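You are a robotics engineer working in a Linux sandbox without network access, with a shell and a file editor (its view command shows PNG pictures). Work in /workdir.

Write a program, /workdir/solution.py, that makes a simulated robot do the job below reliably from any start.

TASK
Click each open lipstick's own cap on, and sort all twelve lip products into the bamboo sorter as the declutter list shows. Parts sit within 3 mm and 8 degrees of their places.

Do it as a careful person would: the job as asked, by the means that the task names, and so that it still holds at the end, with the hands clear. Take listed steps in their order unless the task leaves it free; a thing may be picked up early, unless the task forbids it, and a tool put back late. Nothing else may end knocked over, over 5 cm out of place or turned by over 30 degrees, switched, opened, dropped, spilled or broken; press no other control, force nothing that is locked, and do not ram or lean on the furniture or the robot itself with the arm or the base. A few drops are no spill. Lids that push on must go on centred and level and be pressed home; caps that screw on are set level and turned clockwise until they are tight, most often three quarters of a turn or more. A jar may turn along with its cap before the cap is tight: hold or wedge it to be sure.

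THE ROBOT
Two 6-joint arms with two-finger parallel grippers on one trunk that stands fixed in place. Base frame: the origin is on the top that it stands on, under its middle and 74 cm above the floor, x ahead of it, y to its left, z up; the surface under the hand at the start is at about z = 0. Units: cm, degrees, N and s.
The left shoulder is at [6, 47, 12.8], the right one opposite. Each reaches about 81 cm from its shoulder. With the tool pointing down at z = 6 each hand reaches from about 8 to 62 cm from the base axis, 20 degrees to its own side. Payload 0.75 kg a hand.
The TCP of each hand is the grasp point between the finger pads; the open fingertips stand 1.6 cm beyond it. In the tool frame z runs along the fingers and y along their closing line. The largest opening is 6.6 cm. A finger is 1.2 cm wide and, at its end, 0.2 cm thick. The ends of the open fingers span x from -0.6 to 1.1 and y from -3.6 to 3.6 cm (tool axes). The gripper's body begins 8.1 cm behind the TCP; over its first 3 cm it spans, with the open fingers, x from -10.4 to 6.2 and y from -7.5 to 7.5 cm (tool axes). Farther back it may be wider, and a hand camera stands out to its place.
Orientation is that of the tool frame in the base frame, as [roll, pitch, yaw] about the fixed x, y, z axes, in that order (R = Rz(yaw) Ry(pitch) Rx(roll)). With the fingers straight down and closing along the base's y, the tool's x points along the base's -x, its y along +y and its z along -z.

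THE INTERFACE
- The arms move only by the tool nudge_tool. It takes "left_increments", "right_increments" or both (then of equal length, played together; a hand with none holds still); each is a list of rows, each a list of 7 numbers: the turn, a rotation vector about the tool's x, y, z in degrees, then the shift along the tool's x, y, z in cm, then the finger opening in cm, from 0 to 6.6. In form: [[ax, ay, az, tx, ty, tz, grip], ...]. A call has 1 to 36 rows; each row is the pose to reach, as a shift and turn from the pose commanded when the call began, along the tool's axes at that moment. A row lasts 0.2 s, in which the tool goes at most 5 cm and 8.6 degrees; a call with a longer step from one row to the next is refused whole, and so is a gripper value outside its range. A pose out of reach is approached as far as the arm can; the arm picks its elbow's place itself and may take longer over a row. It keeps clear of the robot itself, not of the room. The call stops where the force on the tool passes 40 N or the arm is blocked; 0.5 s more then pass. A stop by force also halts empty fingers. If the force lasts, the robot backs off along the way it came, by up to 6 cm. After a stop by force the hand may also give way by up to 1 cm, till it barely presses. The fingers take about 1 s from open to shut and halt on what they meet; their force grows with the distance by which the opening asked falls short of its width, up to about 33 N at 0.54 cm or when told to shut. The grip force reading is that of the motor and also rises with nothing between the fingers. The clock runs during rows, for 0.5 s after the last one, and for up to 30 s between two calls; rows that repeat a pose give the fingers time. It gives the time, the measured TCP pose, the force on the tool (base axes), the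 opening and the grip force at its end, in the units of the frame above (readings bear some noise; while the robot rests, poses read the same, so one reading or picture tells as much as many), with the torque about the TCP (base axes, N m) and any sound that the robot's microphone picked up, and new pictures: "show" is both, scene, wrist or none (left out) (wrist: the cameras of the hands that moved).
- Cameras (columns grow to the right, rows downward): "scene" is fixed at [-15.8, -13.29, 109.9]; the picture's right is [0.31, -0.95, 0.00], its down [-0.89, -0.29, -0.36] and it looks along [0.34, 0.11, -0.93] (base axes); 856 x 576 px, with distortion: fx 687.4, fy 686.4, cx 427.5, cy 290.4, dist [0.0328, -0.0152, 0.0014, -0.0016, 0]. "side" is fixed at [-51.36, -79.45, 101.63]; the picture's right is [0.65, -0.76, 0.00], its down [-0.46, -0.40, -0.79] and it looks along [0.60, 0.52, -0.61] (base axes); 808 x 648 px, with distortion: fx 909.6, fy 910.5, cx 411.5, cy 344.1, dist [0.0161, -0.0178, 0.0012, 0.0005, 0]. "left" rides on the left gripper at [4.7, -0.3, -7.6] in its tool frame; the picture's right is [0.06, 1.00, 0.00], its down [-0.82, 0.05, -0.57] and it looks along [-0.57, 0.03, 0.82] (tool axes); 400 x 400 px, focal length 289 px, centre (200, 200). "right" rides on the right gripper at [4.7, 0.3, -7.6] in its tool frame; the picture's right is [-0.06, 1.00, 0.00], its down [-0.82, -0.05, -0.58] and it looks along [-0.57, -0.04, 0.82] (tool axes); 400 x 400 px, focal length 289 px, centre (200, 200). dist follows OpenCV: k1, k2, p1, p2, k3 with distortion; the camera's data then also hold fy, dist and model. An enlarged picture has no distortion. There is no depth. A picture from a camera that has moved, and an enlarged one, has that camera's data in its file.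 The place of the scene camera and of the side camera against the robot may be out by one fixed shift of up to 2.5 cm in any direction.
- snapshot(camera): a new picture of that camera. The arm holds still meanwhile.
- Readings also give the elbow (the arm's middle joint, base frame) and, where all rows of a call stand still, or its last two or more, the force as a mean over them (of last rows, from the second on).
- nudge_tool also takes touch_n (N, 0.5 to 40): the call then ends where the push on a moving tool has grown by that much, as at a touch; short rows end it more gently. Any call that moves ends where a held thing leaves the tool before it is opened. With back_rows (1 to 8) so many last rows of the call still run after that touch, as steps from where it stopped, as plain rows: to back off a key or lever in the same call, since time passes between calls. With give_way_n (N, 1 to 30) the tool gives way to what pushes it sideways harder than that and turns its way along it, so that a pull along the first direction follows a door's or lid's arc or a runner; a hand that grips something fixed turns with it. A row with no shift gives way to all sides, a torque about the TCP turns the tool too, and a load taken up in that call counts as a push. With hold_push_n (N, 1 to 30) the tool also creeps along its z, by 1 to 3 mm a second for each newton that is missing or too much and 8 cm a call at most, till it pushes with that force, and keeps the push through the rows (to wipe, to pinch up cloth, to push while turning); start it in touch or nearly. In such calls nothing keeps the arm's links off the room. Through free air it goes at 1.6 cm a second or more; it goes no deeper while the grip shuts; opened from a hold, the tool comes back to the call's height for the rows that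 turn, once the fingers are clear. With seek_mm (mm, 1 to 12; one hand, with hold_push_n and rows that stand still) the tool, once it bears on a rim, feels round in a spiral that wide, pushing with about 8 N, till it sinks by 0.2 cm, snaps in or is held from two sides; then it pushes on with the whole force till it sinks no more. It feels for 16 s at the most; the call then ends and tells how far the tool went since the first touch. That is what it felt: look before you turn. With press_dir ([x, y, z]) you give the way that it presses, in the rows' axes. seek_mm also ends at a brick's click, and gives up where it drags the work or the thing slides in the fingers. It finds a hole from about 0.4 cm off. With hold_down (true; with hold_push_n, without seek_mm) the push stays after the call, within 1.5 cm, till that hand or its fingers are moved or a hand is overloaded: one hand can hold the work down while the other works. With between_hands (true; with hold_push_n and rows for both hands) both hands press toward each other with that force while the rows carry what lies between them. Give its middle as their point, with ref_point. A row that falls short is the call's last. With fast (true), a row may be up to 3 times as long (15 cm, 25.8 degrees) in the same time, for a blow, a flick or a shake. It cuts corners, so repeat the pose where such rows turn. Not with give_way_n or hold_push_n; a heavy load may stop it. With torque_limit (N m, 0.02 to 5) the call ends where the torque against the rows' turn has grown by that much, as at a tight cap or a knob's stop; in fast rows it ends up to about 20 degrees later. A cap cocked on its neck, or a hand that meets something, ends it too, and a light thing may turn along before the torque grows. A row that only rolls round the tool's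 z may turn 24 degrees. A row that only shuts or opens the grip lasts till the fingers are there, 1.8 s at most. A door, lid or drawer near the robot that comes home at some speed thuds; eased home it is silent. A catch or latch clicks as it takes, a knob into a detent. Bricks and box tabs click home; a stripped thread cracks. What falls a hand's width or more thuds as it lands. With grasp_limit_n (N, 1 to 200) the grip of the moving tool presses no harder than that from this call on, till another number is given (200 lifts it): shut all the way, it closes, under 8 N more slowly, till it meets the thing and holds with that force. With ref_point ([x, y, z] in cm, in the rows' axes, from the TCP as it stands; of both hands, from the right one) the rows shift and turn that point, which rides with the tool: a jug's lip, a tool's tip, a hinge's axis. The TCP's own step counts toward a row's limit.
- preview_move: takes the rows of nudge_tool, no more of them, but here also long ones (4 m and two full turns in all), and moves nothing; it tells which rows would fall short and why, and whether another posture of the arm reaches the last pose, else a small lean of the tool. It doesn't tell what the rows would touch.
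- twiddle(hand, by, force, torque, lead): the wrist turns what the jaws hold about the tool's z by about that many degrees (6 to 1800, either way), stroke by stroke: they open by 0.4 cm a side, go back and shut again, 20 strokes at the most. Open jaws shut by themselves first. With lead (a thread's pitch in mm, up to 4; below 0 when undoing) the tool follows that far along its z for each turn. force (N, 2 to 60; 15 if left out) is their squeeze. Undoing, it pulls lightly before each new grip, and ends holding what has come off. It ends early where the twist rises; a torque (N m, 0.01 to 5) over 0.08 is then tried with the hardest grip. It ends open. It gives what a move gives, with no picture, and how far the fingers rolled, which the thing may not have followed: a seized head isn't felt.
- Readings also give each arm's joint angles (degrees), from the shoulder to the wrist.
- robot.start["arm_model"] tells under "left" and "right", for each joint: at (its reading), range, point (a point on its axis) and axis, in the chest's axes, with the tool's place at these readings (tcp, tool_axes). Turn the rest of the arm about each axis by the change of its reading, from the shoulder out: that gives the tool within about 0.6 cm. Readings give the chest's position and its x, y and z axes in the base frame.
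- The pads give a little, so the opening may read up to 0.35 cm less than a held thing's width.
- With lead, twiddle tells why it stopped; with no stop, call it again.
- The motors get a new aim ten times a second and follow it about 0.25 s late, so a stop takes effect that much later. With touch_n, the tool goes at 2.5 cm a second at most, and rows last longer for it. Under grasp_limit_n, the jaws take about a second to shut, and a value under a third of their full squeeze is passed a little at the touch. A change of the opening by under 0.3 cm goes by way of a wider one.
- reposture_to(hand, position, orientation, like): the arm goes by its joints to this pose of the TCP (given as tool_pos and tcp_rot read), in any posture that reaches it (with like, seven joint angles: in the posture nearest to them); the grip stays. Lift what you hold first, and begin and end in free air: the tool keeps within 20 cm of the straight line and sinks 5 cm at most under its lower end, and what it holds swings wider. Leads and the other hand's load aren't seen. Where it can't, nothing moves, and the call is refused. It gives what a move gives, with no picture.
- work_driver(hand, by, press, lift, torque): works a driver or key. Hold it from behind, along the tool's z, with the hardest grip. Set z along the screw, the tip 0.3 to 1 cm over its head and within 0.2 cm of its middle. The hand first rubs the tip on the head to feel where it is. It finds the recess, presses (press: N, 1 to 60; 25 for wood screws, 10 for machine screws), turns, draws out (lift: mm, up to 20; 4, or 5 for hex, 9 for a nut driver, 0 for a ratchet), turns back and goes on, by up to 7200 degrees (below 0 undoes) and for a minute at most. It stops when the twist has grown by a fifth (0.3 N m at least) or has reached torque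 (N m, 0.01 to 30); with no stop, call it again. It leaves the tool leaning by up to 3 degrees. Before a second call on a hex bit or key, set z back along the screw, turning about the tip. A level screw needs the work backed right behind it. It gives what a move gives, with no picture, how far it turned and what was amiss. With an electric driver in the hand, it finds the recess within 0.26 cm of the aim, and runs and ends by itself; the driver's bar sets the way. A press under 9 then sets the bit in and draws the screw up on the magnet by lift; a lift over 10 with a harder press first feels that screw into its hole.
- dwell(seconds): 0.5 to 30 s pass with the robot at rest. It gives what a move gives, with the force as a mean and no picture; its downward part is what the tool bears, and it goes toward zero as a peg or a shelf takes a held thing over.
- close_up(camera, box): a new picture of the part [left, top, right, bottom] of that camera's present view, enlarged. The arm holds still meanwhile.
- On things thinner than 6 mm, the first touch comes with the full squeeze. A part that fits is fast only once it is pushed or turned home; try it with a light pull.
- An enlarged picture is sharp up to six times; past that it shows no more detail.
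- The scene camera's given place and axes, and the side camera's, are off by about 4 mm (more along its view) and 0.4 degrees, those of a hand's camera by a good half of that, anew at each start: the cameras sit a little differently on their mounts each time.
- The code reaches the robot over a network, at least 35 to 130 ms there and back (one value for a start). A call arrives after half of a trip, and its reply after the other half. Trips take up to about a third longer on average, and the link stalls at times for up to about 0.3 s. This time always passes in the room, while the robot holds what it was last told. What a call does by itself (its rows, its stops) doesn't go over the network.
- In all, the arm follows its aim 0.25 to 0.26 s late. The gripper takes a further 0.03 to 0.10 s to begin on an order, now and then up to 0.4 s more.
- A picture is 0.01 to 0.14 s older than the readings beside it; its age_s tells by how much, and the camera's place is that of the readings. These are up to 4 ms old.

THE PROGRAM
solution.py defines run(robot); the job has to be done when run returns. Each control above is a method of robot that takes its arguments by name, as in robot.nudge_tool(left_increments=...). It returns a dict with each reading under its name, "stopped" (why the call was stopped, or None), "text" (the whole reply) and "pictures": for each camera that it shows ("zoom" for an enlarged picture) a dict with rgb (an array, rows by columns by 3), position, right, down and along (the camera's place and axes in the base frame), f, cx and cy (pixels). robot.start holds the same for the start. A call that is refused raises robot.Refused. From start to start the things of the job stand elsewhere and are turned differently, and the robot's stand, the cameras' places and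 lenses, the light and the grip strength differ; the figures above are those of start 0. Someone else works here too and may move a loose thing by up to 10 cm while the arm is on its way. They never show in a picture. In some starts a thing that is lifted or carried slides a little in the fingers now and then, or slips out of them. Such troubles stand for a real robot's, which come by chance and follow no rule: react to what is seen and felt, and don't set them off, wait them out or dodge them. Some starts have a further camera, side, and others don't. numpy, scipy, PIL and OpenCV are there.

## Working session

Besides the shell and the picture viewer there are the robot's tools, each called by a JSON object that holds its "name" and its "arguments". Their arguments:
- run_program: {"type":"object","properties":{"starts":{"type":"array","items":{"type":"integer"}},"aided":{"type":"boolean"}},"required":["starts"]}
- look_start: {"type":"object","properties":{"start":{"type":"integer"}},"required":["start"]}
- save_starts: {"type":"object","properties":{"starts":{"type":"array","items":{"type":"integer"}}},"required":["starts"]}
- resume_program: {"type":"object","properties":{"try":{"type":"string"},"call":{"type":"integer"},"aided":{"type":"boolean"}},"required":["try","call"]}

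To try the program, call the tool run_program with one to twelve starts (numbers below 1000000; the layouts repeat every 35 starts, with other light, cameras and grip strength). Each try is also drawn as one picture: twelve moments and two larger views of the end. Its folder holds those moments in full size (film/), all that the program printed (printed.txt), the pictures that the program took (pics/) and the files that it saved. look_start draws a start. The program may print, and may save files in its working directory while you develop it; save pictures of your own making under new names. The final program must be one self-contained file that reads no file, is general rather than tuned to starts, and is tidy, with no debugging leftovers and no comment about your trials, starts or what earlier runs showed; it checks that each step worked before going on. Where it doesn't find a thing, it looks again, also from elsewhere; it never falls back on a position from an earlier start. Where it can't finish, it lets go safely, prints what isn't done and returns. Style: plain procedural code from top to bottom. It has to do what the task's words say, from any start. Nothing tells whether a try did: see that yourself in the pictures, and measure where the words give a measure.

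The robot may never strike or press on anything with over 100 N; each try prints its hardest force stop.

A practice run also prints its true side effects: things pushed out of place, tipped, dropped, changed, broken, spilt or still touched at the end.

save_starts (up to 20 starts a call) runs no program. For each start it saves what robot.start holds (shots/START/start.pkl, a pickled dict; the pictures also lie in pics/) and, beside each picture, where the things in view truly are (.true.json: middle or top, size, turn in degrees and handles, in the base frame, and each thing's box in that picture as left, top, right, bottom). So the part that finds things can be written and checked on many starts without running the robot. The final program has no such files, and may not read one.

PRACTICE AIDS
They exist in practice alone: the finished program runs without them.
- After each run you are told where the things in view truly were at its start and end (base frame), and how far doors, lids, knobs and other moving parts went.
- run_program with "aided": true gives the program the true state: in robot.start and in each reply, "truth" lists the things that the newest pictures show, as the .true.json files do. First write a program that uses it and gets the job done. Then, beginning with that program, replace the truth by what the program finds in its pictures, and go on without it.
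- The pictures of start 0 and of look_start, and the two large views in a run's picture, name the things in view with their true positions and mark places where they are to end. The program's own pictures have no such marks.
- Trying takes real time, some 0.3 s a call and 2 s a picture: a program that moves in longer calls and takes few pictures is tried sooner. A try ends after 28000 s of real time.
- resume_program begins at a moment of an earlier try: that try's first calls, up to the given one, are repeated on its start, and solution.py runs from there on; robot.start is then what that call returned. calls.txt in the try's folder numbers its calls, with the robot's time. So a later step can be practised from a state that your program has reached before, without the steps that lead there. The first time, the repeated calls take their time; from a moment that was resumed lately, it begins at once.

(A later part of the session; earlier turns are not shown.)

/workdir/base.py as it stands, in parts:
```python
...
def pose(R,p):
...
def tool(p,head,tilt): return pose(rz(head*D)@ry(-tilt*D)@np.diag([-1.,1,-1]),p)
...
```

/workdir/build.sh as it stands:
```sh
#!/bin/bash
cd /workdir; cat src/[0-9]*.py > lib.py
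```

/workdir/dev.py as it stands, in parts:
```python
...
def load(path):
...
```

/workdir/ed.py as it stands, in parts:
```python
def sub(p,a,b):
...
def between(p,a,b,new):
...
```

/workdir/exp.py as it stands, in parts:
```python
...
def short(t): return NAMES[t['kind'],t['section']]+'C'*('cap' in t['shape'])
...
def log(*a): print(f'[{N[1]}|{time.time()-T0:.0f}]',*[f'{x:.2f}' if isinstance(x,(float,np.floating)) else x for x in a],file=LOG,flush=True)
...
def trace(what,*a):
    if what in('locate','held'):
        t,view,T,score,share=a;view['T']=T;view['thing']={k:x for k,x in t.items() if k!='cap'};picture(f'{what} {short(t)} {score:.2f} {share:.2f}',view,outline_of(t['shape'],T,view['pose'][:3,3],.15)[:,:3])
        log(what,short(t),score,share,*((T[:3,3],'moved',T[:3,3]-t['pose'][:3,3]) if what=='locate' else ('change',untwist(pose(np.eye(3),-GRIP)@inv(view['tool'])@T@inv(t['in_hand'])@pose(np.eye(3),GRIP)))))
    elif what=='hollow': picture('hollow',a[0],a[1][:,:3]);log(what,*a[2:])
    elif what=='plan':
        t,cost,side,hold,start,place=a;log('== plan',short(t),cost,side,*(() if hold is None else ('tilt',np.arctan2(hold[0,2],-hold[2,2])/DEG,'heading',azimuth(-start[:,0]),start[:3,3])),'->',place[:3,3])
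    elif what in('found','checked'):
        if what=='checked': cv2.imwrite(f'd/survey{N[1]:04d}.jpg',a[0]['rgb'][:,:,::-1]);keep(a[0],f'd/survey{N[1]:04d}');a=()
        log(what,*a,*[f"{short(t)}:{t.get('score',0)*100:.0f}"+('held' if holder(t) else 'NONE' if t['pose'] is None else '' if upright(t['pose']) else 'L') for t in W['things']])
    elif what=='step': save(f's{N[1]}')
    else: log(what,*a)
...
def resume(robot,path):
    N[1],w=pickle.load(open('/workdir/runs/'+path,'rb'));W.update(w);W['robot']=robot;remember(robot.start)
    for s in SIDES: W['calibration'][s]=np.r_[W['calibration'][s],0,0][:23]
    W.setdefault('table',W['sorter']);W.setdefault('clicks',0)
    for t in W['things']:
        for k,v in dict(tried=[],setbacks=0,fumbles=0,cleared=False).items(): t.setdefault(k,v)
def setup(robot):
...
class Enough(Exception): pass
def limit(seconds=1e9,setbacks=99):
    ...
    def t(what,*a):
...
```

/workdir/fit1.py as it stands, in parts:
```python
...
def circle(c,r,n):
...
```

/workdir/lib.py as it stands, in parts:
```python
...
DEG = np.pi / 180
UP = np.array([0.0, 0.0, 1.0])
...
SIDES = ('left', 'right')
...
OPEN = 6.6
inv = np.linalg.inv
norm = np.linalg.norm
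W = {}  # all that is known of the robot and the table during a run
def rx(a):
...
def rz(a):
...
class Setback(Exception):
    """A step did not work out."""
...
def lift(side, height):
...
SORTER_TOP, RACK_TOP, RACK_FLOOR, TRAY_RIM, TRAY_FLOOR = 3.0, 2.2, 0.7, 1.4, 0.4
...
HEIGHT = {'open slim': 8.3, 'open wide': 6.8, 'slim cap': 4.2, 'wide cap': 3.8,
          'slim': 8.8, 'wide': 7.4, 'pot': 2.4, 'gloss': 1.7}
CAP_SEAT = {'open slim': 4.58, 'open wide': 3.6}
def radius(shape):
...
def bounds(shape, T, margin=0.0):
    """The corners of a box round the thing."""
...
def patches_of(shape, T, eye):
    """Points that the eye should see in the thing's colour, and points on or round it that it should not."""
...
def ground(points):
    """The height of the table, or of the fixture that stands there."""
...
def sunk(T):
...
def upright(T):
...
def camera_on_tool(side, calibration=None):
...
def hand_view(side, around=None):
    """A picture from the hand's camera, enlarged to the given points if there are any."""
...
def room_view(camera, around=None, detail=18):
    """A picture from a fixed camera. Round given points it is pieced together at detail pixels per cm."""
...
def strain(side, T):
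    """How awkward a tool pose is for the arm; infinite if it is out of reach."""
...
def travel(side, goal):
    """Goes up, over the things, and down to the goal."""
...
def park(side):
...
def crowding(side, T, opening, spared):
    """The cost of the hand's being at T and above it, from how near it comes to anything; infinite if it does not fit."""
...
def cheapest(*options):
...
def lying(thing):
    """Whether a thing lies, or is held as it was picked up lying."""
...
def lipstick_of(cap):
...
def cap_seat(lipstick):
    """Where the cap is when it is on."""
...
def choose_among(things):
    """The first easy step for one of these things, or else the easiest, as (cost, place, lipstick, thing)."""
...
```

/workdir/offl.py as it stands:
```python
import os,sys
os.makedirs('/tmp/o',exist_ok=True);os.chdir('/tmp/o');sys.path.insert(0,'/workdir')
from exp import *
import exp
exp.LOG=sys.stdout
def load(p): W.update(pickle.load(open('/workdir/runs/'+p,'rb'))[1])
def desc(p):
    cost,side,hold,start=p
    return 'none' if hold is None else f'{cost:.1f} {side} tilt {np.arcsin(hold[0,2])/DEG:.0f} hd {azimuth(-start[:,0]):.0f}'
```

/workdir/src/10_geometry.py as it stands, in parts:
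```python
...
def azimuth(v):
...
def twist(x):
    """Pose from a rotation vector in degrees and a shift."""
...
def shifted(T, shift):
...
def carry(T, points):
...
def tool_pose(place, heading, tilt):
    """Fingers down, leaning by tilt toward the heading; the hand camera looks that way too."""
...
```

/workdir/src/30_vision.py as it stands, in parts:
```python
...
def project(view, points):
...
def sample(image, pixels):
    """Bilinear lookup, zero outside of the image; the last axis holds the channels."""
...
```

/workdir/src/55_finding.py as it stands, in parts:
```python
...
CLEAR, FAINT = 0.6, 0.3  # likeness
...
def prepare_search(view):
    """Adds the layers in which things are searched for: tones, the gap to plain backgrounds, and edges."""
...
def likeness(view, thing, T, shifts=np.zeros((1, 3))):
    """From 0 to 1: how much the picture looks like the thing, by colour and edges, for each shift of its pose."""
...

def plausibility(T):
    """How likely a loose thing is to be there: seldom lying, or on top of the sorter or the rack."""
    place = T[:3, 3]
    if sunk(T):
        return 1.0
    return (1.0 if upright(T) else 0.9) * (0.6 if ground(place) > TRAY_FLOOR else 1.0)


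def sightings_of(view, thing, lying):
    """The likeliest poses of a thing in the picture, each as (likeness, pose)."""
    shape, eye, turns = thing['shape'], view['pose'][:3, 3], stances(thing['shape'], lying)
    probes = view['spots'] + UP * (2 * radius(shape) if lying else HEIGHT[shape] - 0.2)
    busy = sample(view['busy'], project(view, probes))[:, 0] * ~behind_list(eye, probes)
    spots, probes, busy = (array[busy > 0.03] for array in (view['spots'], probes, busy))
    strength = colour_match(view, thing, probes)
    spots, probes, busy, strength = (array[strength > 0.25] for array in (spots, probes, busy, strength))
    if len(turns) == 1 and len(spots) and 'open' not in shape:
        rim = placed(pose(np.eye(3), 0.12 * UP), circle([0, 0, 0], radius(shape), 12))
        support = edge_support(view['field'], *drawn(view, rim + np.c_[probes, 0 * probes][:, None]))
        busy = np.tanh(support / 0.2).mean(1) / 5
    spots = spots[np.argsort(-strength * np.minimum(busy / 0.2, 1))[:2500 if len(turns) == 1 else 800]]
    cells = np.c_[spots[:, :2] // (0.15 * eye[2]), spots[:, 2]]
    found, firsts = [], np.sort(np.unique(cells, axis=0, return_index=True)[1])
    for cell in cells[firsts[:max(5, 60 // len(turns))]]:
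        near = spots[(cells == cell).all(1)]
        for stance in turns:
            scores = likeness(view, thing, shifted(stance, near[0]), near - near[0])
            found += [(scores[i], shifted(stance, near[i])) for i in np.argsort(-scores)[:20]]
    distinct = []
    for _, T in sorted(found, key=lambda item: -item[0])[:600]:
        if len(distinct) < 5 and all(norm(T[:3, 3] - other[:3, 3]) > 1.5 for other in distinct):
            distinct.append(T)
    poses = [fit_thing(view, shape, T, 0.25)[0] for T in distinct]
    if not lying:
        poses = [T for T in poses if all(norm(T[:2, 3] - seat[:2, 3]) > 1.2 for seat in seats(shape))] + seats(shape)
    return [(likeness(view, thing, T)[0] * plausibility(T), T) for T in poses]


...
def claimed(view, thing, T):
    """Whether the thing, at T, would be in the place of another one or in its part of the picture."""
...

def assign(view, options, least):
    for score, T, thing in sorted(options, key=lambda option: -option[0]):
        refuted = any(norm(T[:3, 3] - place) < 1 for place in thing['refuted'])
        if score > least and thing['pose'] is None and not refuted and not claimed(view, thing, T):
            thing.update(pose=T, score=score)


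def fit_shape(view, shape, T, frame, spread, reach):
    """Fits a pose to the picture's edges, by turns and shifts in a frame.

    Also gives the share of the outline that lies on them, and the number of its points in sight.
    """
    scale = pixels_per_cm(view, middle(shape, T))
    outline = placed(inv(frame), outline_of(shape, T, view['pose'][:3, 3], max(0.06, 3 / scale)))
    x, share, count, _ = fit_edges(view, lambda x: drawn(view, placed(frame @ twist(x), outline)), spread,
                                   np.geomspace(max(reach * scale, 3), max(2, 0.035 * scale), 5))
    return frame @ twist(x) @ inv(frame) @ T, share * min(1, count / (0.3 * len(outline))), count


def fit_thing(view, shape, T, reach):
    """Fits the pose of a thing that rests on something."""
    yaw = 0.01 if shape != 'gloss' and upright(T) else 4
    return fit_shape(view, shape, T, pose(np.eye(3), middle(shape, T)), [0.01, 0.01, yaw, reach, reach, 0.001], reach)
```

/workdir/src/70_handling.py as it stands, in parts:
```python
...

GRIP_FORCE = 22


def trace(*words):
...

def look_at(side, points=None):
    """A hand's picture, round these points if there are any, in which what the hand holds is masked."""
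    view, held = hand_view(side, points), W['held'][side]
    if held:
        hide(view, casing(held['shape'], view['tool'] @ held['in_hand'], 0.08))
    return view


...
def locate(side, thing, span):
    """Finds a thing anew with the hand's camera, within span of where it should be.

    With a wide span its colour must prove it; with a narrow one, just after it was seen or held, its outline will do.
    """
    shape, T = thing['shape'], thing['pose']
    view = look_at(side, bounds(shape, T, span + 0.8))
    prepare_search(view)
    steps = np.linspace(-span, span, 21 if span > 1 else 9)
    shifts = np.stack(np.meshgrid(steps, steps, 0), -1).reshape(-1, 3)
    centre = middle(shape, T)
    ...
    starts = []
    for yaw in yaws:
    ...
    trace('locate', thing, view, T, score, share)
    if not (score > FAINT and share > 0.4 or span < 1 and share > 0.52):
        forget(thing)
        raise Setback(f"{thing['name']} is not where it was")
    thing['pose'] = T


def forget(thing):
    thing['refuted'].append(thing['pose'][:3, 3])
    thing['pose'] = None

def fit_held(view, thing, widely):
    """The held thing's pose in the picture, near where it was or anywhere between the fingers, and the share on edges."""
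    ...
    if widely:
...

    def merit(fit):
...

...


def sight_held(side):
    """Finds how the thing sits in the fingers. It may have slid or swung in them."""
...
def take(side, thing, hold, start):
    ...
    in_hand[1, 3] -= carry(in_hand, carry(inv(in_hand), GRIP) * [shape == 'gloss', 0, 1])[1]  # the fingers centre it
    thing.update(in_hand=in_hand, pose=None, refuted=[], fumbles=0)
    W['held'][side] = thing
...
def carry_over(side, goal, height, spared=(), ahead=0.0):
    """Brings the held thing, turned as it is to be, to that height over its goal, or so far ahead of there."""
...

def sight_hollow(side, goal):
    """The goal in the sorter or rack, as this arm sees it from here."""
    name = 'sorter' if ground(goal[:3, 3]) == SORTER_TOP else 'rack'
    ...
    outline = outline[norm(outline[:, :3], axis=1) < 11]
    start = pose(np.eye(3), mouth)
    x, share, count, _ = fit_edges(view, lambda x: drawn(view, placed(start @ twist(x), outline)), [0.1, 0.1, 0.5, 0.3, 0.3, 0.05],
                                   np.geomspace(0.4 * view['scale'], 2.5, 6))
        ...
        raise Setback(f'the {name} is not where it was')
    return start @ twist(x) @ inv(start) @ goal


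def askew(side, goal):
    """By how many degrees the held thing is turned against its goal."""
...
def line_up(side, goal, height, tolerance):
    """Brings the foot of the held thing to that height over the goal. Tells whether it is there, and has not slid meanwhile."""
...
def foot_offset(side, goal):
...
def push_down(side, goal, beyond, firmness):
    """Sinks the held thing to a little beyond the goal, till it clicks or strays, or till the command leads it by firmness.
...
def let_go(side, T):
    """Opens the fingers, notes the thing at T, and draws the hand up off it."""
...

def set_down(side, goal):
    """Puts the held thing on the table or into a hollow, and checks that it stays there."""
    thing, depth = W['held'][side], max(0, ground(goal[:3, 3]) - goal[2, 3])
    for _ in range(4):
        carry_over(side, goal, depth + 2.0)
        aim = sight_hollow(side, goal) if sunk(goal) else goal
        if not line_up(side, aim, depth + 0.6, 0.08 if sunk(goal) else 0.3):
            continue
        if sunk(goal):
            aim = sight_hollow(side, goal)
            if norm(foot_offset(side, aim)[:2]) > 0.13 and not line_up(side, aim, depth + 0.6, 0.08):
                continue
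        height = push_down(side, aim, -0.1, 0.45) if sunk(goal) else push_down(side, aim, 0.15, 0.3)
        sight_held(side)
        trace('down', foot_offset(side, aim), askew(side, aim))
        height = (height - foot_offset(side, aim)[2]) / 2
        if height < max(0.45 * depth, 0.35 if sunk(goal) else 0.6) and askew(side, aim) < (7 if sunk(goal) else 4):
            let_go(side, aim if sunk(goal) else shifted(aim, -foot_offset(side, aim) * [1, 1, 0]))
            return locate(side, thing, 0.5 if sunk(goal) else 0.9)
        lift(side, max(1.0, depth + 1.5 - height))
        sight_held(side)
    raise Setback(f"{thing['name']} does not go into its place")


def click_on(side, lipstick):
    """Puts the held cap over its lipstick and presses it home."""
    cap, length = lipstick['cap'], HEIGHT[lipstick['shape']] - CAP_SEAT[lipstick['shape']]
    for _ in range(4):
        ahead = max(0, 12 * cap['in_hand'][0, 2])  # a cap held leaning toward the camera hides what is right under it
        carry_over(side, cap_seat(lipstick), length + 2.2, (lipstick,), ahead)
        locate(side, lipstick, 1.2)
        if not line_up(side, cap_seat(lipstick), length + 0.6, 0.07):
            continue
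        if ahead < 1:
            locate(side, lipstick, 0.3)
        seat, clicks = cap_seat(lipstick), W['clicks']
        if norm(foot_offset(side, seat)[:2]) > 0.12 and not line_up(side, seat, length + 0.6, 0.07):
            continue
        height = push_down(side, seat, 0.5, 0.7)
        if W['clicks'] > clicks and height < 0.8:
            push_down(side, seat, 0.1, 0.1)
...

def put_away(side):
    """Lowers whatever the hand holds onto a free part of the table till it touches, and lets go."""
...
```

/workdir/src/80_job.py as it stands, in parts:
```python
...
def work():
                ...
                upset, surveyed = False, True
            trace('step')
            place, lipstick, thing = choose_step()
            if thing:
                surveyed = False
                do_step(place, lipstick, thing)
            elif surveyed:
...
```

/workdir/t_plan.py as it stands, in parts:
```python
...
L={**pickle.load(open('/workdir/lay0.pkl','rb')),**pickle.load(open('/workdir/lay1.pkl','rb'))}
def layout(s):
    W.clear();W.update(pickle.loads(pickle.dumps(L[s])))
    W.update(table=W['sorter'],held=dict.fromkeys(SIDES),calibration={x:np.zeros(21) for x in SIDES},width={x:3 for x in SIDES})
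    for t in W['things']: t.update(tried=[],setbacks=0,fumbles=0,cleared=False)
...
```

```bash
cd /workdir; cat ed.py
python3 - <<'E'
from ed import *
# finding
sub('src/55_finding.py','''def plausibility(T):
    """How likely a loose thing is to be there: seldom lying, or on top of the sorter or the rack."""
    place = T[:3, 3]
    if sunk(T):
        return 1.0
    return (1.0 if upright(T) else 0.9) * (0.6 if ground(place) > TRAY_FLOOR else 1.0)
''','''def plausibility(thing, T):
    """How likely a thing is to be there: seldom lying, on top of the sorter or the rack, or where it was not before."""
    doubt = 0.7 ** sum(norm(T[:3, 3] - place) < 1 for place in thing['refuted'])
    if sunk(T):
        return doubt * (0.6 if 'cap' in thing['shape'] else 1.0)
    return doubt * (1.0 if upright(T) else 0.9) * (0.6 if ground(T[:3, 3]) > TRAY_FLOOR else 1.0)
''')
sub('src/55_finding.py',"likeness(view, thing, T)[0] * plausibility(T), T)","likeness(view, thing, T)[0] * plausibility(thing, T), T)")
between('src/55_finding.py','def assign(','def fit_shape(','''def assign(view, options, least):
    for score, T, thing in sorted(options, key=lambda option: -option[0]):
        if score > least and thing['pose'] is None and not claimed(view, thing, T):
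            if score > CLEAR and 'cap' not in thing['shape'] or borne_out(view['camera'], thing, T):
                thing.update(pose=T, score=score, ends_known=False)


def borne_out(camera, thing, T):
    """Whether an enlarged picture shows the thing's outline at T too."""
    view = look_at(camera, bounds(thing['shape'], T, 1.5))
    prepare_search(view)
    T, share, _ = fit_thing(view, thing['shape'], T, 0.15)
    trace('borne', thing, view, T, likeness(view, thing, T)[0], share)
    return likeness(view, thing, T)[0] > FAINT and share > 0.45 and not rather_lipstick(view, thing, T)


def rather_lipstick(view, thing, T):
    """Whether what passes for a cap is the foot of an open lipstick."""
    trace('rather', thing['name'], 'cap' in thing['shape'] and upright(T) and fit_thing(view, 'open ' + thing['kind'], T, 0.1)[1])
    return 'cap' in thing['shape'] and upright(T) and fit_thing(view, 'open ' + thing['kind'], T, 0.1)[1] > 0.62


''')
sub('src/70_handling.py','''def look_at(side, points=None):
    """A hand's picture, round these points if there are any, in which what the hand holds is masked."""
    view, held = hand_view(side, points), W['held'][side]
''','''def look_at(camera, points=None):
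    """A picture, round these points if there are any. In a hand's picture, what that hand holds is masked."""
    if camera not in SIDES:
        return room_view(camera, points, 34)
    view, held = hand_view(camera, points), W['held'][camera]
''')
sub('src/70_handling.py','''    if not (score > FAINT and share > 0.4 or span < 1 and share > 0.52):
''','''    if not (score > FAINT and share > 0.4 or share > (0.52 if span < 1 else 0.7)) or span > 1 and rather_lipstick(view, thing, T):
''')
sub('src/70_handling.py','''    With a wide span its colour must prove it; with a narrow one, just after it was seen or held, its outline will do.
''','''    Its colour or a clear outline must prove it; with a narrow span, just after it was seen or held, a fainter one will do.
''')
# ends of a lying cap
sub('src/70_handling.py','''def fit_held(''','''def vantage(point, outward):
    """The best side and tool pose for looking at a face from the way that it faces, as (cost, side, pose)."""
    best = (np.inf, None, None)
    for side, away, turn, heading in itertools.product(SIDES, (17, 12), (0, 30, -30), range(-90, 91, 30)):
        direction = azimuth(outward) + turn
        T = tool_pose(np.zeros(3), direction + 180 + heading, 0)
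        T = shifted(T, point + rz(direction * DEG) @ [away, 0, 21] - (T @ camera_on_tool(side))[:3, 3])
        column, row = project({'pose': T @ camera_on_tool(side), **W['lens'][side]}, point)
        cost = strain(side, T) + abs(turn) / 30 + (17 - away) / 4
        if cost < best[0] and 40 < row < 260 and abs(column - 200) < (160 if row < 150 else 60):
            best = cheapest(best, (cost + crowding(side, T, OPEN, ()), side, T))
    return best


def end_brightness(cap, end):
    """How bright an end of a lying cap is against its side, or None if no hand gets to see it."""
    height = end * HEIGHT[cap['shape']]
    cost, side, T = vantage(carry(cap['pose'], height * UP), cap['pose'][:3, 2] * (2 * end - 1))
    if cost == np.inf:
        return None
    park(SIDES[side == 'left'])
    W['opening'][side] = OPEN
    travel(side, T)
    view = locate(side, cap, 1.4)
    face = np.vstack([circle([0, 0, height], share * radius(cap['shape']), 24)[:, :3] for share in (0.2, 0.4, 0.6)])
    flank = patches_of(cap['shape'], cap['pose'], view['pose'][:3, 3])[0]
    face, flank = (np.median(sample(view['rgb'], project(view, points)).sum(1)) for points in (carry(cap['pose'], face), flank))
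    trace('end', cap['name'], end, face, flank)
    return face / flank


def find_open_end(cap):
    """Turns the pose of a lying cap round if its darker end, the open one, is where its top should be."""
    foot, top = (end_brightness(cap, end) or 0.6 for end in (0, 1))
    if top < foot:
        cap['pose'] = cap['pose'] @ pose(rx(np.pi), HEIGHT[cap['shape']] * UP)
    cap['ends_known'] = True


def fit_held(''')
sub('src/70_handling.py','''    thing['pose'] = T


def forget''','''    thing['pose'] = T
    return view


def forget''')
sub('src/70_handling.py','''def sight_hollow(side, goal):
    """The goal in the sorter or rack, as this arm sees it from here."""''','''def sight_hollow(side, goal, rise):
    """The goal in the sorter or rack as this arm sees it from here, given how much higher the arm has felt its rim."""''')
sub('src/70_handling.py','''    start = pose(np.eye(3), mouth)
''','''    start = pose(np.eye(3), mouth + rise * UP)
''')
sub('src/70_handling.py','''    return start @ twist(x) @ inv(start) @ goal
''','''    return varied(side, start @ twist(x) @ shifted(goal, -mouth))


def varied(side, goal):
    """The goal, moved a little another way after each miss with the held thing; first along the line of sight."""
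    along, across = VARIATIONS[W['held'][side]['misses'] % len(VARIATIONS)]
    return shifted(goal, rz(azimuth(tool(side)[:3, 0]) * DEG) @ [along, across, 0])
''')
sub('src/70_handling.py','''GRIP_FORCE = 22
''','''GRIP_FORCE = 22
VARIATIONS = ((0, 0), (0, 0), (0.2, 0), (-0.2, 0), (0, 0.18), (0, -0.18), (0.35, 0), (-0.35, 0))
''')
sub('src/70_handling.py',"refuted=[], fumbles=0)","refuted=[], fumbles=0, misses=0)")
between('src/70_handling.py','def set_down(','def put_away(','''def set_down(side, goal):
    """Puts the held thing on the table or into a hollow, and checks that it stays there."""
    thing, top, rise = W['held'][side], ground(goal[:3, 3]), 0.0
    depth = max(0, top - goal[2, 3])
    for _ in range(5):
        carry_over(side, goal, depth + 2.0)
        aim = sight_hollow(side, goal, rise) if sunk(goal) else goal
        if not line_up(side, aim, depth + 0.6, 0.08 if sunk(goal) else 0.3):
            continue
        if sunk(goal):
            aim = sight_hollow(side, goal, rise)
            if norm(foot_offset(side, aim)[:2]) > 0.13 and not line_up(side, aim, depth + 0.6, 0.08):
                continue
        height = push_down(side, aim, -0.1, 0.45) if sunk(goal) else push_down(side, aim, 0.15, 0.3)
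        sight_held(side)
        trace('down', foot_offset(side, aim), askew(side, aim))
        height = (height - foot_offset(side, aim)[2]) / 2
        if height < max(0.45 * depth, 0.3 if sunk(goal) else 0.6) and askew(side, aim) < (7 if sunk(goal) else 4):
            let_go(side, aim if sunk(goal) else shifted(aim, -foot_offset(side, aim) * [1, 1, 0]))
            return locate(side, thing, 0.5 if sunk(goal) else 0.9)
        thing['misses'] += 1
        if 0.75 * depth < height < depth + 0.5:  # it stands on the rim
            rise = aim[2, 3] + height - top
        lift(side, max(1.0, depth + 1.5 - height))
        sight_held(side)
    raise Setback(f"{thing['name']} does not go into its place")


def click_on(side, lipstick):
    """Puts the held cap over its lipstick and presses it home."""
    cap, length = lipstick['cap'], HEIGHT[lipstick['shape']] - CAP_SEAT[lipstick['shape']]
    for _ in range(4):
        ahead = max(0, 12 * cap['in_hand'][0, 2])  # a cap held leaning toward the camera hides what is right under it
        carry_over(side, cap_seat(lipstick), length + 2.2, (lipstick,), ahead)
        locate(side, lipstick, 1.2)
        if not line_up(side, varied(side, cap_seat(lipstick)), length + 0.6, 0.07):
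            continue
        if ahead < 1:
            locate(side, lipstick, 0.3)
        seat, clicks = varied(side, cap_seat(lipstick)), W['clicks']
        if norm(foot_offset(side, seat)[:2]) > 0.12 and not line_up(side, seat, length + 0.6, 0.07):
            continue
        height = push_down(side, seat, 0.5, 0.7)
        if W['clicks'] > clicks and height < 0.8:
            push_down(side, seat, 0.1, 0.1)
            lipstick.update(pose=shifted(lipstick['pose'], -foot_offset(side, seat) * [0.5, 0.5, 0]), shape=lipstick['kind'])
            W['things'] = [thing for thing in W['things'] if thing is not cap]
            let_go(side, None)
            return locate(side, lipstick, 0.5)
        cap['misses'] += 1
        lift(side, length + 2.0 - height)
        sight_held(side)
    raise Setback(f"{cap['name']} does not click on")


''')
sub('src/80_job.py','''            trace('step')
''','''            trace('step')
            for cap in W['things']:
                if 'cap' in cap['shape'] and cap['pose'] is not None and lying(cap) and not cap['ends_known']:
                    find_open_end(cap)
''')
sub('exp.py',"if what in('locate','held'):","if what in('locate','held','borne'):")
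sub('exp.py',"""*((T[:3,3],'moved',T[:3,3]-t['pose'][:3,3]) if what=='locate' else""","""*((T[:3,3],'' if upright(T) else 'lying') if what=='borne' else (T[:3,3],'moved',T[:3,3]-t['pose'][:3,3]) if what=='locate' else""")
sub('exp.py',"""for t in W['things']])
    elif what=='step'""","""for t in W['things'] if t.get('score',0)<.6 or t['pose'] is None or not upright(t['pose'])])
    elif what=='rather':
        if a[1]>.45: log(what,*a)
    elif what=='step'""")
sub('exp.py',"cleared=False).items()","cleared=False,misses=0,ends_known=False).items()")
E
./build.sh; python3 -c "import lib"
```

```text
def sub(p,a,b):
    p='/workdir/'+p;s=open(p).read();assert a in s,(p,a);open(p,'w').write(s.replace(a,b))
def between(p,a,b,new):
    p='/workdir/'+p;s=open(p).read();i=s.index(a);j=len(s) if b is None else s.index(b,i+1);open(p,'w').write(s[:i]+new+s[j:])
```

```bash
cd /workdir; export OMP_NUM_THREADS=1 OPENBLAS_NUM_THREADS=1; python3 - <<'E'
from ed import *
sub('src/70_handling.py','''    if not (score > FAINT and share > 0.4 or share > (0.52 if span < 1 else 0.7)) or span > 1 and rather_lipstick(view, thing, T):
''','''    mistaken = span > 1 and rather_lipstick(view, thing, T)
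    if mistaken:
        lipstick_of(thing)['pose'] = T
    if mistaken or not (score > FAINT and share > 0.4 or share > (0.52 if span < 1 else 0.7)):
''')
sub('t_plan.py',"np.zeros(21)","np.zeros(23)")
sub('t_plan.py',"def layout(s):\n    W.clear();","def layout(s):\n    W.clear();load('027_start1/'+[f for f in os.listdir('/workdir/runs/027_start1') if f.endswith('.pkl')][0]);")
E
./build.sh; cat > /tmp/t.py <<'E'
import sys;sys.path.insert(0,'/workdir')
from t_plan import *
for s in range(35):
    layout(s)
    for t in W['things']:
        if lying(t):
            print(s,short(t),t['pose'][:3,3],azimuth(t['pose'][:3,2]))
            if 'cap' in t['shape']:
                for e in (0,1):
                    c,side,T=vantage(carry(t['pose'],e*HEIGHT[t['shape']]*UP),t['pose'][:3,2]*(2*e-1));print('   ',c,side,None if T is None else (T[:3,3],azimuth(-T[:,0])))
E
python3 /tmp/t.py; (python3 t_plan.py 7 11 24 & python3 t_plan.py 33 34 10; wait)
```

```text
7 grapeC [39.27 41.01  0.99] 107.11644860205703
    0.9025444770793086 left (array([42.65, 29.22, 14.42]), np.float64(107.11644860205702))
    5.000384990424148 left (array([28.55, 48.14, 14.42]), np.float64(-102.88355139794295))
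11 magenta [20.62 30.78  0.98] 160.98978032095408
11 grape [29.06 32.75  0.99] 166.77060781219174
24 magenta [27.94 41.68  0.98] 110.13841328530728
33 grape [22.12 26.8   0.98] -87.0
34 tangerineC [46.89 33.16  0.69] 171.06184578307358
    2.644301031566627 left (array([56.81, 35.62, 14.12]), np.float64(111.06184578307361))
    0.011757064181373384 left (array([30.66, 35.96, 14.12]), np.float64(-8.938154216926444))
33 11s 19 gra:l68(4) aqu:r22(4) lem:r30(5) tan:l37(5) LEFT []
7 55s 20 graC:l-78 graC:r62 rub:r30(4) lem:r30(5) tan:l37(5) LEFT []
34 64s 23 tanC:l-90 tanC:l62(4) tan:l37(5) LEFT []
11 109s 23 mag:l90 mag:l62 gra:l-90 gra:r62 tan:l30 LEFT []
24 157s 20 graC:l30(4) mag:l-90 mag:l62(4) aqu:r22(5) lem:r30(4) tan:l37(5) LEFT []
10 266s 18 magC:l37(6) mag:l37(5) tan:l30(4) LEFT ['aqua']
```

```bash
cd /workdir; cat > solution.py <<'E'
import sys; sys.path.insert(0,'/workdir')
from exp import *
def run(robot):
    limit(1100,3)
    old=lib.choose_step
    def choose():
        if any(W['held'].values()): return old()
        things=[t for t in W['things'] if t['pose'] is not None and lying(t)]
        if not things: raise Enough
        best=choose_among(things)
        return best[1:] if best[0]<np.inf else old()
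    lib.choose_step=choose
    try: lib.run(robot)
    except Enough: print('enough')
E
```

```text
(no output)
```

{"name": "run_program", "arguments": {"starts": [7,34,11,33]}}

```text
start 7: the program ran to its end; ended at 179 s after 58 calls; force stops 0; side effects: none; picture: runs/028_start7/film.png
truly, at the start (base frame, cm): slim wine lipstick middle [40.6, 28.4, 4.8], turned -90.0 degrees; slim sand lipstick middle [40.6, 37.6, 4.8], turned -90.0 degrees; slim tangerine lipstick middle [35.4, 33.0, 4.8], turned -90.0 degrees; toffee lipstick middle [24.1, 21.8, 3.4], turned 88.0 degrees; magenta lipstick middle [59.7, 27.3, 3.4], turned 144.0 degrees; grape lipstick middle [23.0, 3.1, 3.4], turned 1.0 degrees; lemon balm pot middle [28.6, -42.1, 1.6], turned -169.0 degrees; blueberry balm pot middle [20.7, -49.2, 1.2], turned 105.0 degrees; lime balm pot middle [28.5, -36.8, 1.6], turned 2.0 degrees; square aqua gloss middle [33.1, -29.4, 1.3], turned 42.0 degrees; square ruby gloss middle [49.9, -28.3, 0.9], turned 32.0 degrees; square amber gloss middle [8.1, -15.8, 0.9], turned 124.0 degrees; slim wine lipstick cap middle [22.2, 33.2, 2.1], turned 160.0 degrees; slim sand lipstick cap middle [21.9, 16.6, 2.1], turned -51.0 degrees; slim tangerine lipstick cap middle [19.3, -8.1, 2.1], turned 89.0 degrees; toffee lipstick cap middle [44.9, 36.0, 1.9], turned -13.0 degrees
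truly, at the end (base frame, cm): slim wine lipstick middle [40.6, 28.4, 4.8], turned -90.0 degrees; slim sand lipstick middle [40.6, 37.6, 4.8], turned -90.0 degrees; slim tangerine lipstick middle [35.4, 33.0, 4.8], turned -90.0 degrees; toffee lipstick middle [24.1, 21.8, 3.4], turned 88.0 degrees; magenta lipstick middle [59.7, 27.3, 3.4], turned 144.0 degrees; grape lipstick middle [23.0, 3.1, 3.4], turned 1.0 degrees; lemon balm pot middle [28.6, -42.1, 1.6], turned -169.0 degrees; blueberry balm pot middle [20.7, -49.2, 1.2], turned 105.0 degrees; lime balm pot middle [28.5, -36.8, 1.6], turned 2.0 degrees; square aqua gloss middle [33.1, -29.4, 1.3], turned 42.0 degrees; square ruby gloss middle [49.9, -28.3, 0.9], turned 32.0 degrees; square amber gloss middle [8.1, -15.8, 0.9], turned 124.0 degrees; slim wine lipstick cap middle [22.2, 33.2, 2.1], turned 160.0 degrees; slim sand lipstick cap middle [21.9, 16.6, 2.1], turned -51.0 degrees; slim tangerine lipstick cap middle [19.3, -8.1, 2.1], turned 89.0 degrees; toffee lipstick cap middle [44.9, 36.0, 1.9], turned -13.0 degrees
enough

start 34: the program ran to its end; ended at 330 s after 136 calls; force stops 0; side effects: none; picture: runs/028_start34/film.png
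truly, at the start (base frame, cm): slim wine lipstick middle [40.6, 28.4, 4.8], turned -90.0 degrees; slim sand lipstick middle [40.6, 37.6, 4.8], turned -90.0 degrees; slim tangerine lipstick middle [35.4, 33.0, 4.8], turned -90.0 degrees; toffee lipstick middle [48.6, 37.9, 3.4], turned -113.0 degrees; magenta lipstick middle [46.2, 0.9, 3.4], turned -103.0 degrees; grape lipstick middle [20.6, -3.7, 3.4], turned 11.0 degrees; lemon balm pot middle [27.9, -52.9, 1.2], turned -66.0 degrees; blueberry balm pot middle [21.6, -31.4, 1.2], turned 78.0 degrees; lime balm pot middle [54.9, -37.6, 1.2], turned -137.0 degrees; square aqua gloss middle [41.6, -55.2, 0.9], turned 173.0 degrees; square ruby gloss middle [17.4, -13.8, 0.9], turned 12.0 degrees; square amber gloss middle [29.6, -41.2, 1.3], turned 98.0 degrees; slim wine lipstick cap middle [44.5, 31.4, 2.1], turned -50.0 degrees; slim sand lipstick cap middle [20.4, 8.6, 2.1], turned 9.0 degrees; slim tangerine lipstick cap middle [45.1, 33.3, 0.7], turned -103.0 degrees; toffee lipstick cap middle [21.1, 19.1, 1.9], turned -165.0 degrees
truly, at the end (base frame, cm): slim wine lipstick middle [40.5, 28.5, 4.8], turned -89.0 degrees; slim sand lipstick middle [40.4, 37.7, 4.8], turned -90.0 degrees; slim tangerine lipstick middle [35.2, 33.0, 4.8], turned -89.0 degrees; toffee lipstick middle [48.6, 37.9, 3.4], turned -113.0 degrees; magenta lipstick middle [46.2, 0.9, 3.4], turned -103.0 degrees; grape lipstick middle [20.6, -3.7, 3.4], turned 11.0 degrees; lemon balm pot middle [27.9, -52.9, 1.2], turned -66.0 degrees; blueberry balm pot middle [21.6, -31.4, 1.2], turned 78.0 degrees; lime balm pot middle [54.9, -37.6, 1.2], turned -137.0 degrees; square aqua gloss middle [41.6, -55.2, 0.9], turned 173.0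 degrees; square ruby gloss middle [17.4, -13.8, 0.9], turned 12.0 degrees; square amber gloss middle [29.6, -41.2, 1.3], turned 98.0 degrees; slim wine lipstick cap middle [40.5, 28.5, 7.4], turned -74.0 degrees; slim sand lipstick cap middle [20.4, 8.6, 2.1], turned 9.0 degrees; slim tangerine lipstick cap middle [21.6, 2.4, 2.1], turned 29.0 degrees; toffee lipstick cap middle [21.1, 19.1, 1.9], turned -165.0 degrees
enough

start 11: the program ran to its end; ended at 410 s after 145 calls; force stops 0; side effects: none; picture: runs/028_start11/film.png
truly, at the start (base frame, cm): slim wine lipstick middle [41.9, 32.6, 4.8], turned -93.0 degrees; slim sand lipstick middle [42.4, 41.7, 4.8], turned -93.0 degrees; slim tangerine lipstick middle [36.9, 37.4, 4.8], turned -93.0 degrees; toffee lipstick middle [38.5, 53.3, 3.4], turned 116.0 degrees; magenta lipstick middle [17.4, 31.5, 1.0], turned -91.0 degrees; grape lipstick middle [25.6, 33.4, 1.0], turned -100.0 degrees; lemon balm pot middle [10.7, -33.5, 1.2], turned 144.0 degrees; blueberry balm pot middle [10.8, -14.2, 1.2], turned -83.0 degrees; lime balm pot middle [40.9, -30.4, 1.6], turned 37.0 degrees; square aqua gloss middle [16.7, 0.2, 0.9], turned -66.0 degrees; square ruby gloss middle [21.9, -46.9, 0.9], turned -15.0 degrees; square amber gloss middle [48.3, -39.1, 0.9], turned 86.0 degrees; slim wine lipstick cap middle [46.0, 21.2, 2.1], turned -51.0 degrees; slim sand lipstick cap middle [20.0, 39.3, 2.1], turned -32.0 degrees; slim tangerine lipstick cap middle [26.2, 41.0, 2.1], turned 88.0 degrees; toffee lipstick cap middle [21.5, 44.0, 1.9], turned -140.0 degrees
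truly, at the end (base frame, cm): slim wine lipstick middle [41.9, 32.6, 4.8], turned -93.0 degrees; slim sand lipstick middle [42.4, 41.7, 4.8], turned -93.0 degrees; slim tangerine lipstick middle [36.9, 37.4, 4.8], turned -93.0 degrees; toffee lipstick middle [38.5, 53.3, 3.4], turned 116.0 degrees; magenta lipstick middle [21.6, 5.2, 3.4], turned -109.0 degrees; grape lipstick middle [21.4, -9.6, 3.4], turned 53.0 degrees; lemon balm pot middle [10.7, -33.5, 1.2], turned 144.0 degrees; blueberry balm pot middle [10.8, -14.2, 1.2], turned -83.0 degrees; lime balm pot middle [40.9, -30.4, 1.6], turned 37.0 degrees; square aqua gloss middle [16.7, 0.2, 0.9], turned -66.0 degrees; square ruby gloss middle [21.9, -46.9, 0.9], turned -15.0 degrees; square amber gloss middle [48.3, -39.1, 0.9], turned 86.0 degrees; slim wine lipstick cap middle [46.0, 21.2, 2.1], turned -51.0 degrees; slim sand lipstick cap middle [20.0, 39.3, 2.1], turned -32.0 degrees; slim tangerine lipstick cap middle [26.2, 41.0, 2.1], turned 88.0 degrees; toffee lipstick cap middle [21.5, 44.0, 1.9], turned -140.0 degrees
enough

start 33: the program ran to its end; ended at 228 s after 86 calls; force stops 0; side effects: none; picture: runs/028_start33/film.png
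truly, at the start (base frame, cm): slim wine lipstick middle [40.6, 28.4, 4.8], turned -90.0 degrees; slim sand lipstick middle [40.6, 37.6, 4.8], turned -90.0 degrees; slim tangerine lipstick middle [35.4, 33.0, 4.8], turned -90.0 degrees; toffee lipstick middle [20.8, 39.3, 3.4], turned -158.0 degrees; magenta lipstick middle [21.8, -2.5, 3.4], turned -114.0 degrees; grape lipstick middle [22.3, 23.4, 1.0], turned -87.0 degrees; lemon balm pot middle [26.9, -49.9, 1.2], turned -123.0 degrees; blueberry balm pot middle [33.2, -28.6, 1.6], turned -42.0 degrees; lime balm pot middle [54.2, -49.8, 1.2], turned 50.0 degrees; square aqua gloss middle [17.9, -35.5, 0.9], turned 172.0 degrees; square ruby gloss middle [56.4, -35.5, 0.9], turned -107.0 degrees; square amber gloss middle [10.1, -12.9, 0.9], turned 149.0 degrees; slim wine lipstick cap middle [24.5, 34.7, 2.1], turned 91.0 degrees; slim sand lipstick cap middle [23.9, 17.7, 2.1], turned 72.0 degrees; slim tangerine lipstick cap middle [25.2, 39.6, 2.1], turned -53.0 degrees; toffee lipstick cap middle [47.0, 37.4, 1.9], turned -19.0 degrees
truly, at the end (base frame, cm): slim wine lipstick middle [40.6, 28.4, 4.8], turned -90.0 degrees; slim sand lipstick middle [40.6, 37.6, 4.8], turned -90.0 degrees; slim tangerine lipstick middle [35.4, 33.0, 4.8], turned -90.0 degrees; toffee lipstick middle [20.8, 39.3, 3.4], turned -158.0 degrees; magenta lipstick middle [21.8, -2.5, 3.4], turned -114.0 degrees; grape lipstick middle [15.5, 5.3, 3.4], turned -10.0 degrees; lemon balm pot middle [26.9, -49.9, 1.2], turned -123.0 degrees; blueberry balm pot middle [33.2, -28.6, 1.6], turned -42.0 degrees; lime balm pot middle [54.2, -49.8, 1.2], turned 50.0 degrees; square aqua gloss middle [17.9, -35.5, 0.9], turned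 172.0 degrees; square ruby gloss middle [56.4, -35.5, 0.9], turned -107.0 degrees; square amber gloss middle [10.1, -12.9, 0.9], turned 149.0 degrees; slim wine lipstick cap middle [24.5, 34.7, 2.1], turned 91.0 degrees; slim sand lipstick cap middle [23.9, 17.7, 2.1], turned 72.0 degrees; slim tangerine lipstick cap middle [25.2, 39.6, 2.1], turned -53.0 degrees; toffee lipstick cap middle [47.0, 37.4, 1.9], turned -19.0 degrees
enough
```

```bash
cd /workdir; for s in 7 34; do echo "--- $s"; grep -v "fixture\|calibration" runs/028_start$s/log.txt | cut -c1-170 | head -90; done
```

```text
--- 7
[15|177] borne toffeeC 0.86 0.90 [44.83 36.09  0.  ] 
[16|179] borne wineC 0.83 0.81 [22.16 33.2  -0.  ] 
[17|181] borne tangerineC 0.91 0.80 [19.29 -8.11  0.  ] 
[18|183] borne grapeC 0.80 0.80 [38.72 42.59  0.  ] 
[19|185] borne magentaC 0.72 0.81 [32.03 41.36 -0.  ] 
[20|220] borne grape 0.64 0.76 [22.89  3.09  0.  ] 
[21|221] borne wine 0.87 0.72 [40.48 28.56  0.7 ] 
[22|223] borne sand 0.57 0.75 [40.47 37.81  0.7 ] 
[23|225] borne sandC 0.58 0.81 [21.87 16.59  0.  ] 
[24|227] borne magenta 0.40 0.47 [59.65 27.51 -0.  ] 
[24|227] found scene wine:58 sand:46 sandC:46 magenta:36 grape:60
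--- 34
[14|177] borne magentaC 0.94 0.89 [46.16 26.3   0.  ] 
[14|177] rather the MAYBE wide lipstick's cap 0.50
[15|179] borne grapeC 0.94 0.88 [40.89 41.61 -0.  ] 
[15|179] rather the GIVE AWAY wide lipstick's cap 0.49
[16|181] borne wineC 0.86 0.86 [44.47 31.4   0.  ] 
[16|181] rather the KEEP slim lipstick's cap 0.52
[17|183] borne toffeeC 0.87 0.78 [21.07 19.1   0.  ] 
[17|183] rather the KEEP wide lipstick's cap 0.49
[18|212] borne tangerineC 0.81 0.51 [47.2  33.27  0.7 ] lying
[19|214] borne grape 0.64 0.69 [20.55 -3.7   0.  ] 
[20|215] borne amber 0.43 0.58 [ 29.48 -40.3    0.4 ] 
[21|217] borne sandC 0.58 0.75 [20.35  8.55 -0.  ] 
[21|217] found scene sandC:38 tangerineC:73L grape:56 amber:42
[57|359] locate tangerineC 0.95 0.84 [47.03 32.85  0.7 ] moved [-0.15 -0.39  0.  ]
[57|359] end the GIVE AWAY slim lipstick's cap 0 119.00 178.00
[59|368] locate tangerineC 0.34 0.48 [46.84 32.94  0.69] moved [-0.19  0.1  -0.  ]
[59|368] end the GIVE AWAY slim lipstick's cap 1 397.00 221.00
[59|379] == plan wineC 0.07 left tilt 0.00 heading -0.00 [44.89 31.45  4.3 ] -> [40.57 28.4   5.28]
[61|397] locate wineC 0.84 0.91 [44.44 31.44 -0.  ] moved [-0.1  -0.01 -0.  ]
[61|397] rather the KEEP slim lipstick's cap 0.45
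[63|400] locate wineC 0.82 0.85 [44.46 31.4  -0.  ] moved [ 0.02 -0.04 -0.  ]
[66|407] grip [ 0.01  0.09 -0.07] [-0.38  0.58  0.46]
[67|409] width 1.31
[69|415] held wineC 0.86 0.85 change [ 0.09  0.65 -0.06 -0.12  0.02  0.15]
[71|423] held wineC 0.81 0.90 change [-0.07 -0.76  0.    0.09 -0.02 -0.12]
[71|423] askew [-0.02  0.43  0.  ]
[72|425] locate wine 0.56 0.73 [40.63 28.42  0.7 ] moved [0.07 0.02 0.  ]
[75|432] held wineC 0.81 0.88 change [-0.06  0.    0.02 -0.   -0.    0.  ]
[75|432] lined up [0.05 0.02 0.06] 0.45
[76|433] locate wine 0.28 0.77 [40.61 28.43  0.7 ] moved [-0.02  0.01  0.  ]
[77|435] push [-0.07  0.06 -3.81] 0.00
[78|436] push [-0.05  0.05 -3.32] 0.00
[79|439] push [-0.06  0.05 -2.82] 0.00
[80|440] push [-0.03  0.02 -2.3 ] 0.00
[81|442] push [-0.01  0.03 -1.83] 0.00
[82|443] push [ 0.01 -0.   -1.35] 0.00
[83|444] push [-0.    0.01 -0.86] 0.00
[84|446] push [-0.03  0.02 -0.36] 0.00
[85|447] !! nudge_tool None snap
[85|447] push [-0.1   0.04 -0.1 ] 0.07
[86|449] push [-0.17  0.14  0.02] 0.09
[87|451] push [-0.23  0.17  0.04] 0.29
[90|456] locate wine 0.73 0.78 [40.63 28.45  0.7 ] moved [-0.09  0.11 -0.  ]
[90|512] == plan tangerineC 2.62 left tilt -90.00 heading -12.78 [46.31 33.06  2.  ] -> [12.21 -2.58  0.69]
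[92|542] locate tangerineC 0.90 0.74 [47.07 32.84  0.7 ] moved [ 0.22 -0.1   0.  ]
[94|546] locate tangerineC 0.85 0.76 [47.05 32.8   0.7 ] moved [-0.01 -0.04 -0.  ]
[96|550] grip [-0.07 -0.03 -0.09] [-0.08  0.54  0.39]
[97|552] width 1.36
[99|556] held tangerineC 0.86 0.80 change [-0.01 -1.03 -0.29 -0.04  0.    0.03]
[102|574] held tangerineC 0.80 0.85 change [-0.02 -0.35  0.7  -0.01 -0.    0.  ]
[102|574] askew [-0.2   0.03  1.01]
[104|580] held tangerineC 0.81 0.89 change [-0.01 -0.22 -0.29 -0.    0.02 -0.  ]
[104|580] lined up [ 0.01 -0.01  0.06] 0.91
[105|582] push [-0.05  0.12 -0.14] 0.02
[106|583] push [-0.05  0.12 -0.08] 0.18
[107|585] push [-0.04  0.12 -0.03] 0.34
[108|586] held tangerineC 0.82 0.78 change [ 0.03 -0.26 -0.21  0.02 -0.01 -0.05]
[108|586] down [-0.04  0.07 -0.07] 0.90
[111|592] locate tangerineC 0.85 0.80 [12.24 -2.69  0.69] moved [-0.01 -0.04 -0.  ]
[111|596] == plan tangerineC 4.43 left tilt 62.00 heading 80.96 [12.88  1.33  1.72] -> [21.5  2.5  0. ]
[114|615] locate tangerineC 0.71 0.56 [12.18 -2.58  0.69] moved [-0.06  0.12 -0.  ]
[116|620] locate tangerineC 0.82 0.59 [12.2  -2.6   0.69] moved [ 0.01 -0.02 -0.  ]
[119|627] grip [0.07 0.06 0.01] [-0.45 -0.11  0.18]
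[120|630] width 1.31
[122|635] held tangerineC 0.92 0.89 change [-0.6   0.39  1.12  0.    0.    0.04]
[125|659] held tangerineC 0.81 0.77 change [-0.23 -1.4   0.43  0.07 -0.02 -0.11]
[125|659] askew [-0.22  1.48  0.  ]
[127|665] held tangerineC 0.80 0.79 change [-0.04 -0.72  0.08  0.01 -0.01 -0.03]
[127|665] askew [ 0.09  0.59 -0.  ]
[129|670] held tangerineC 0.84 0.85 change [ 0.29 -0.79 -0.48  0.01  0.02 -0.03]
[129|670] lined up [-0.04 -0.01 -0.06] 1.37
[130|673] push [-0.05  0.02 -0.21] 0.00
[131|675] push [-0.08  0.13 -0.19] 0.20
[132|676] push [-0.1   0.2  -0.18] 0.40
[133|678] held tangerineC 0.85 0.81 change [-0.03 -0.04  0.05 -0.   -0.01  0.  ]
[133|678] down [-0.09  0.21 -0.15] 1.93
[136|684] locate tangerineC 0.83 0.75 [21.88  2.18  0.  ] moved [ 0.29 -0.11  0.  ]
```

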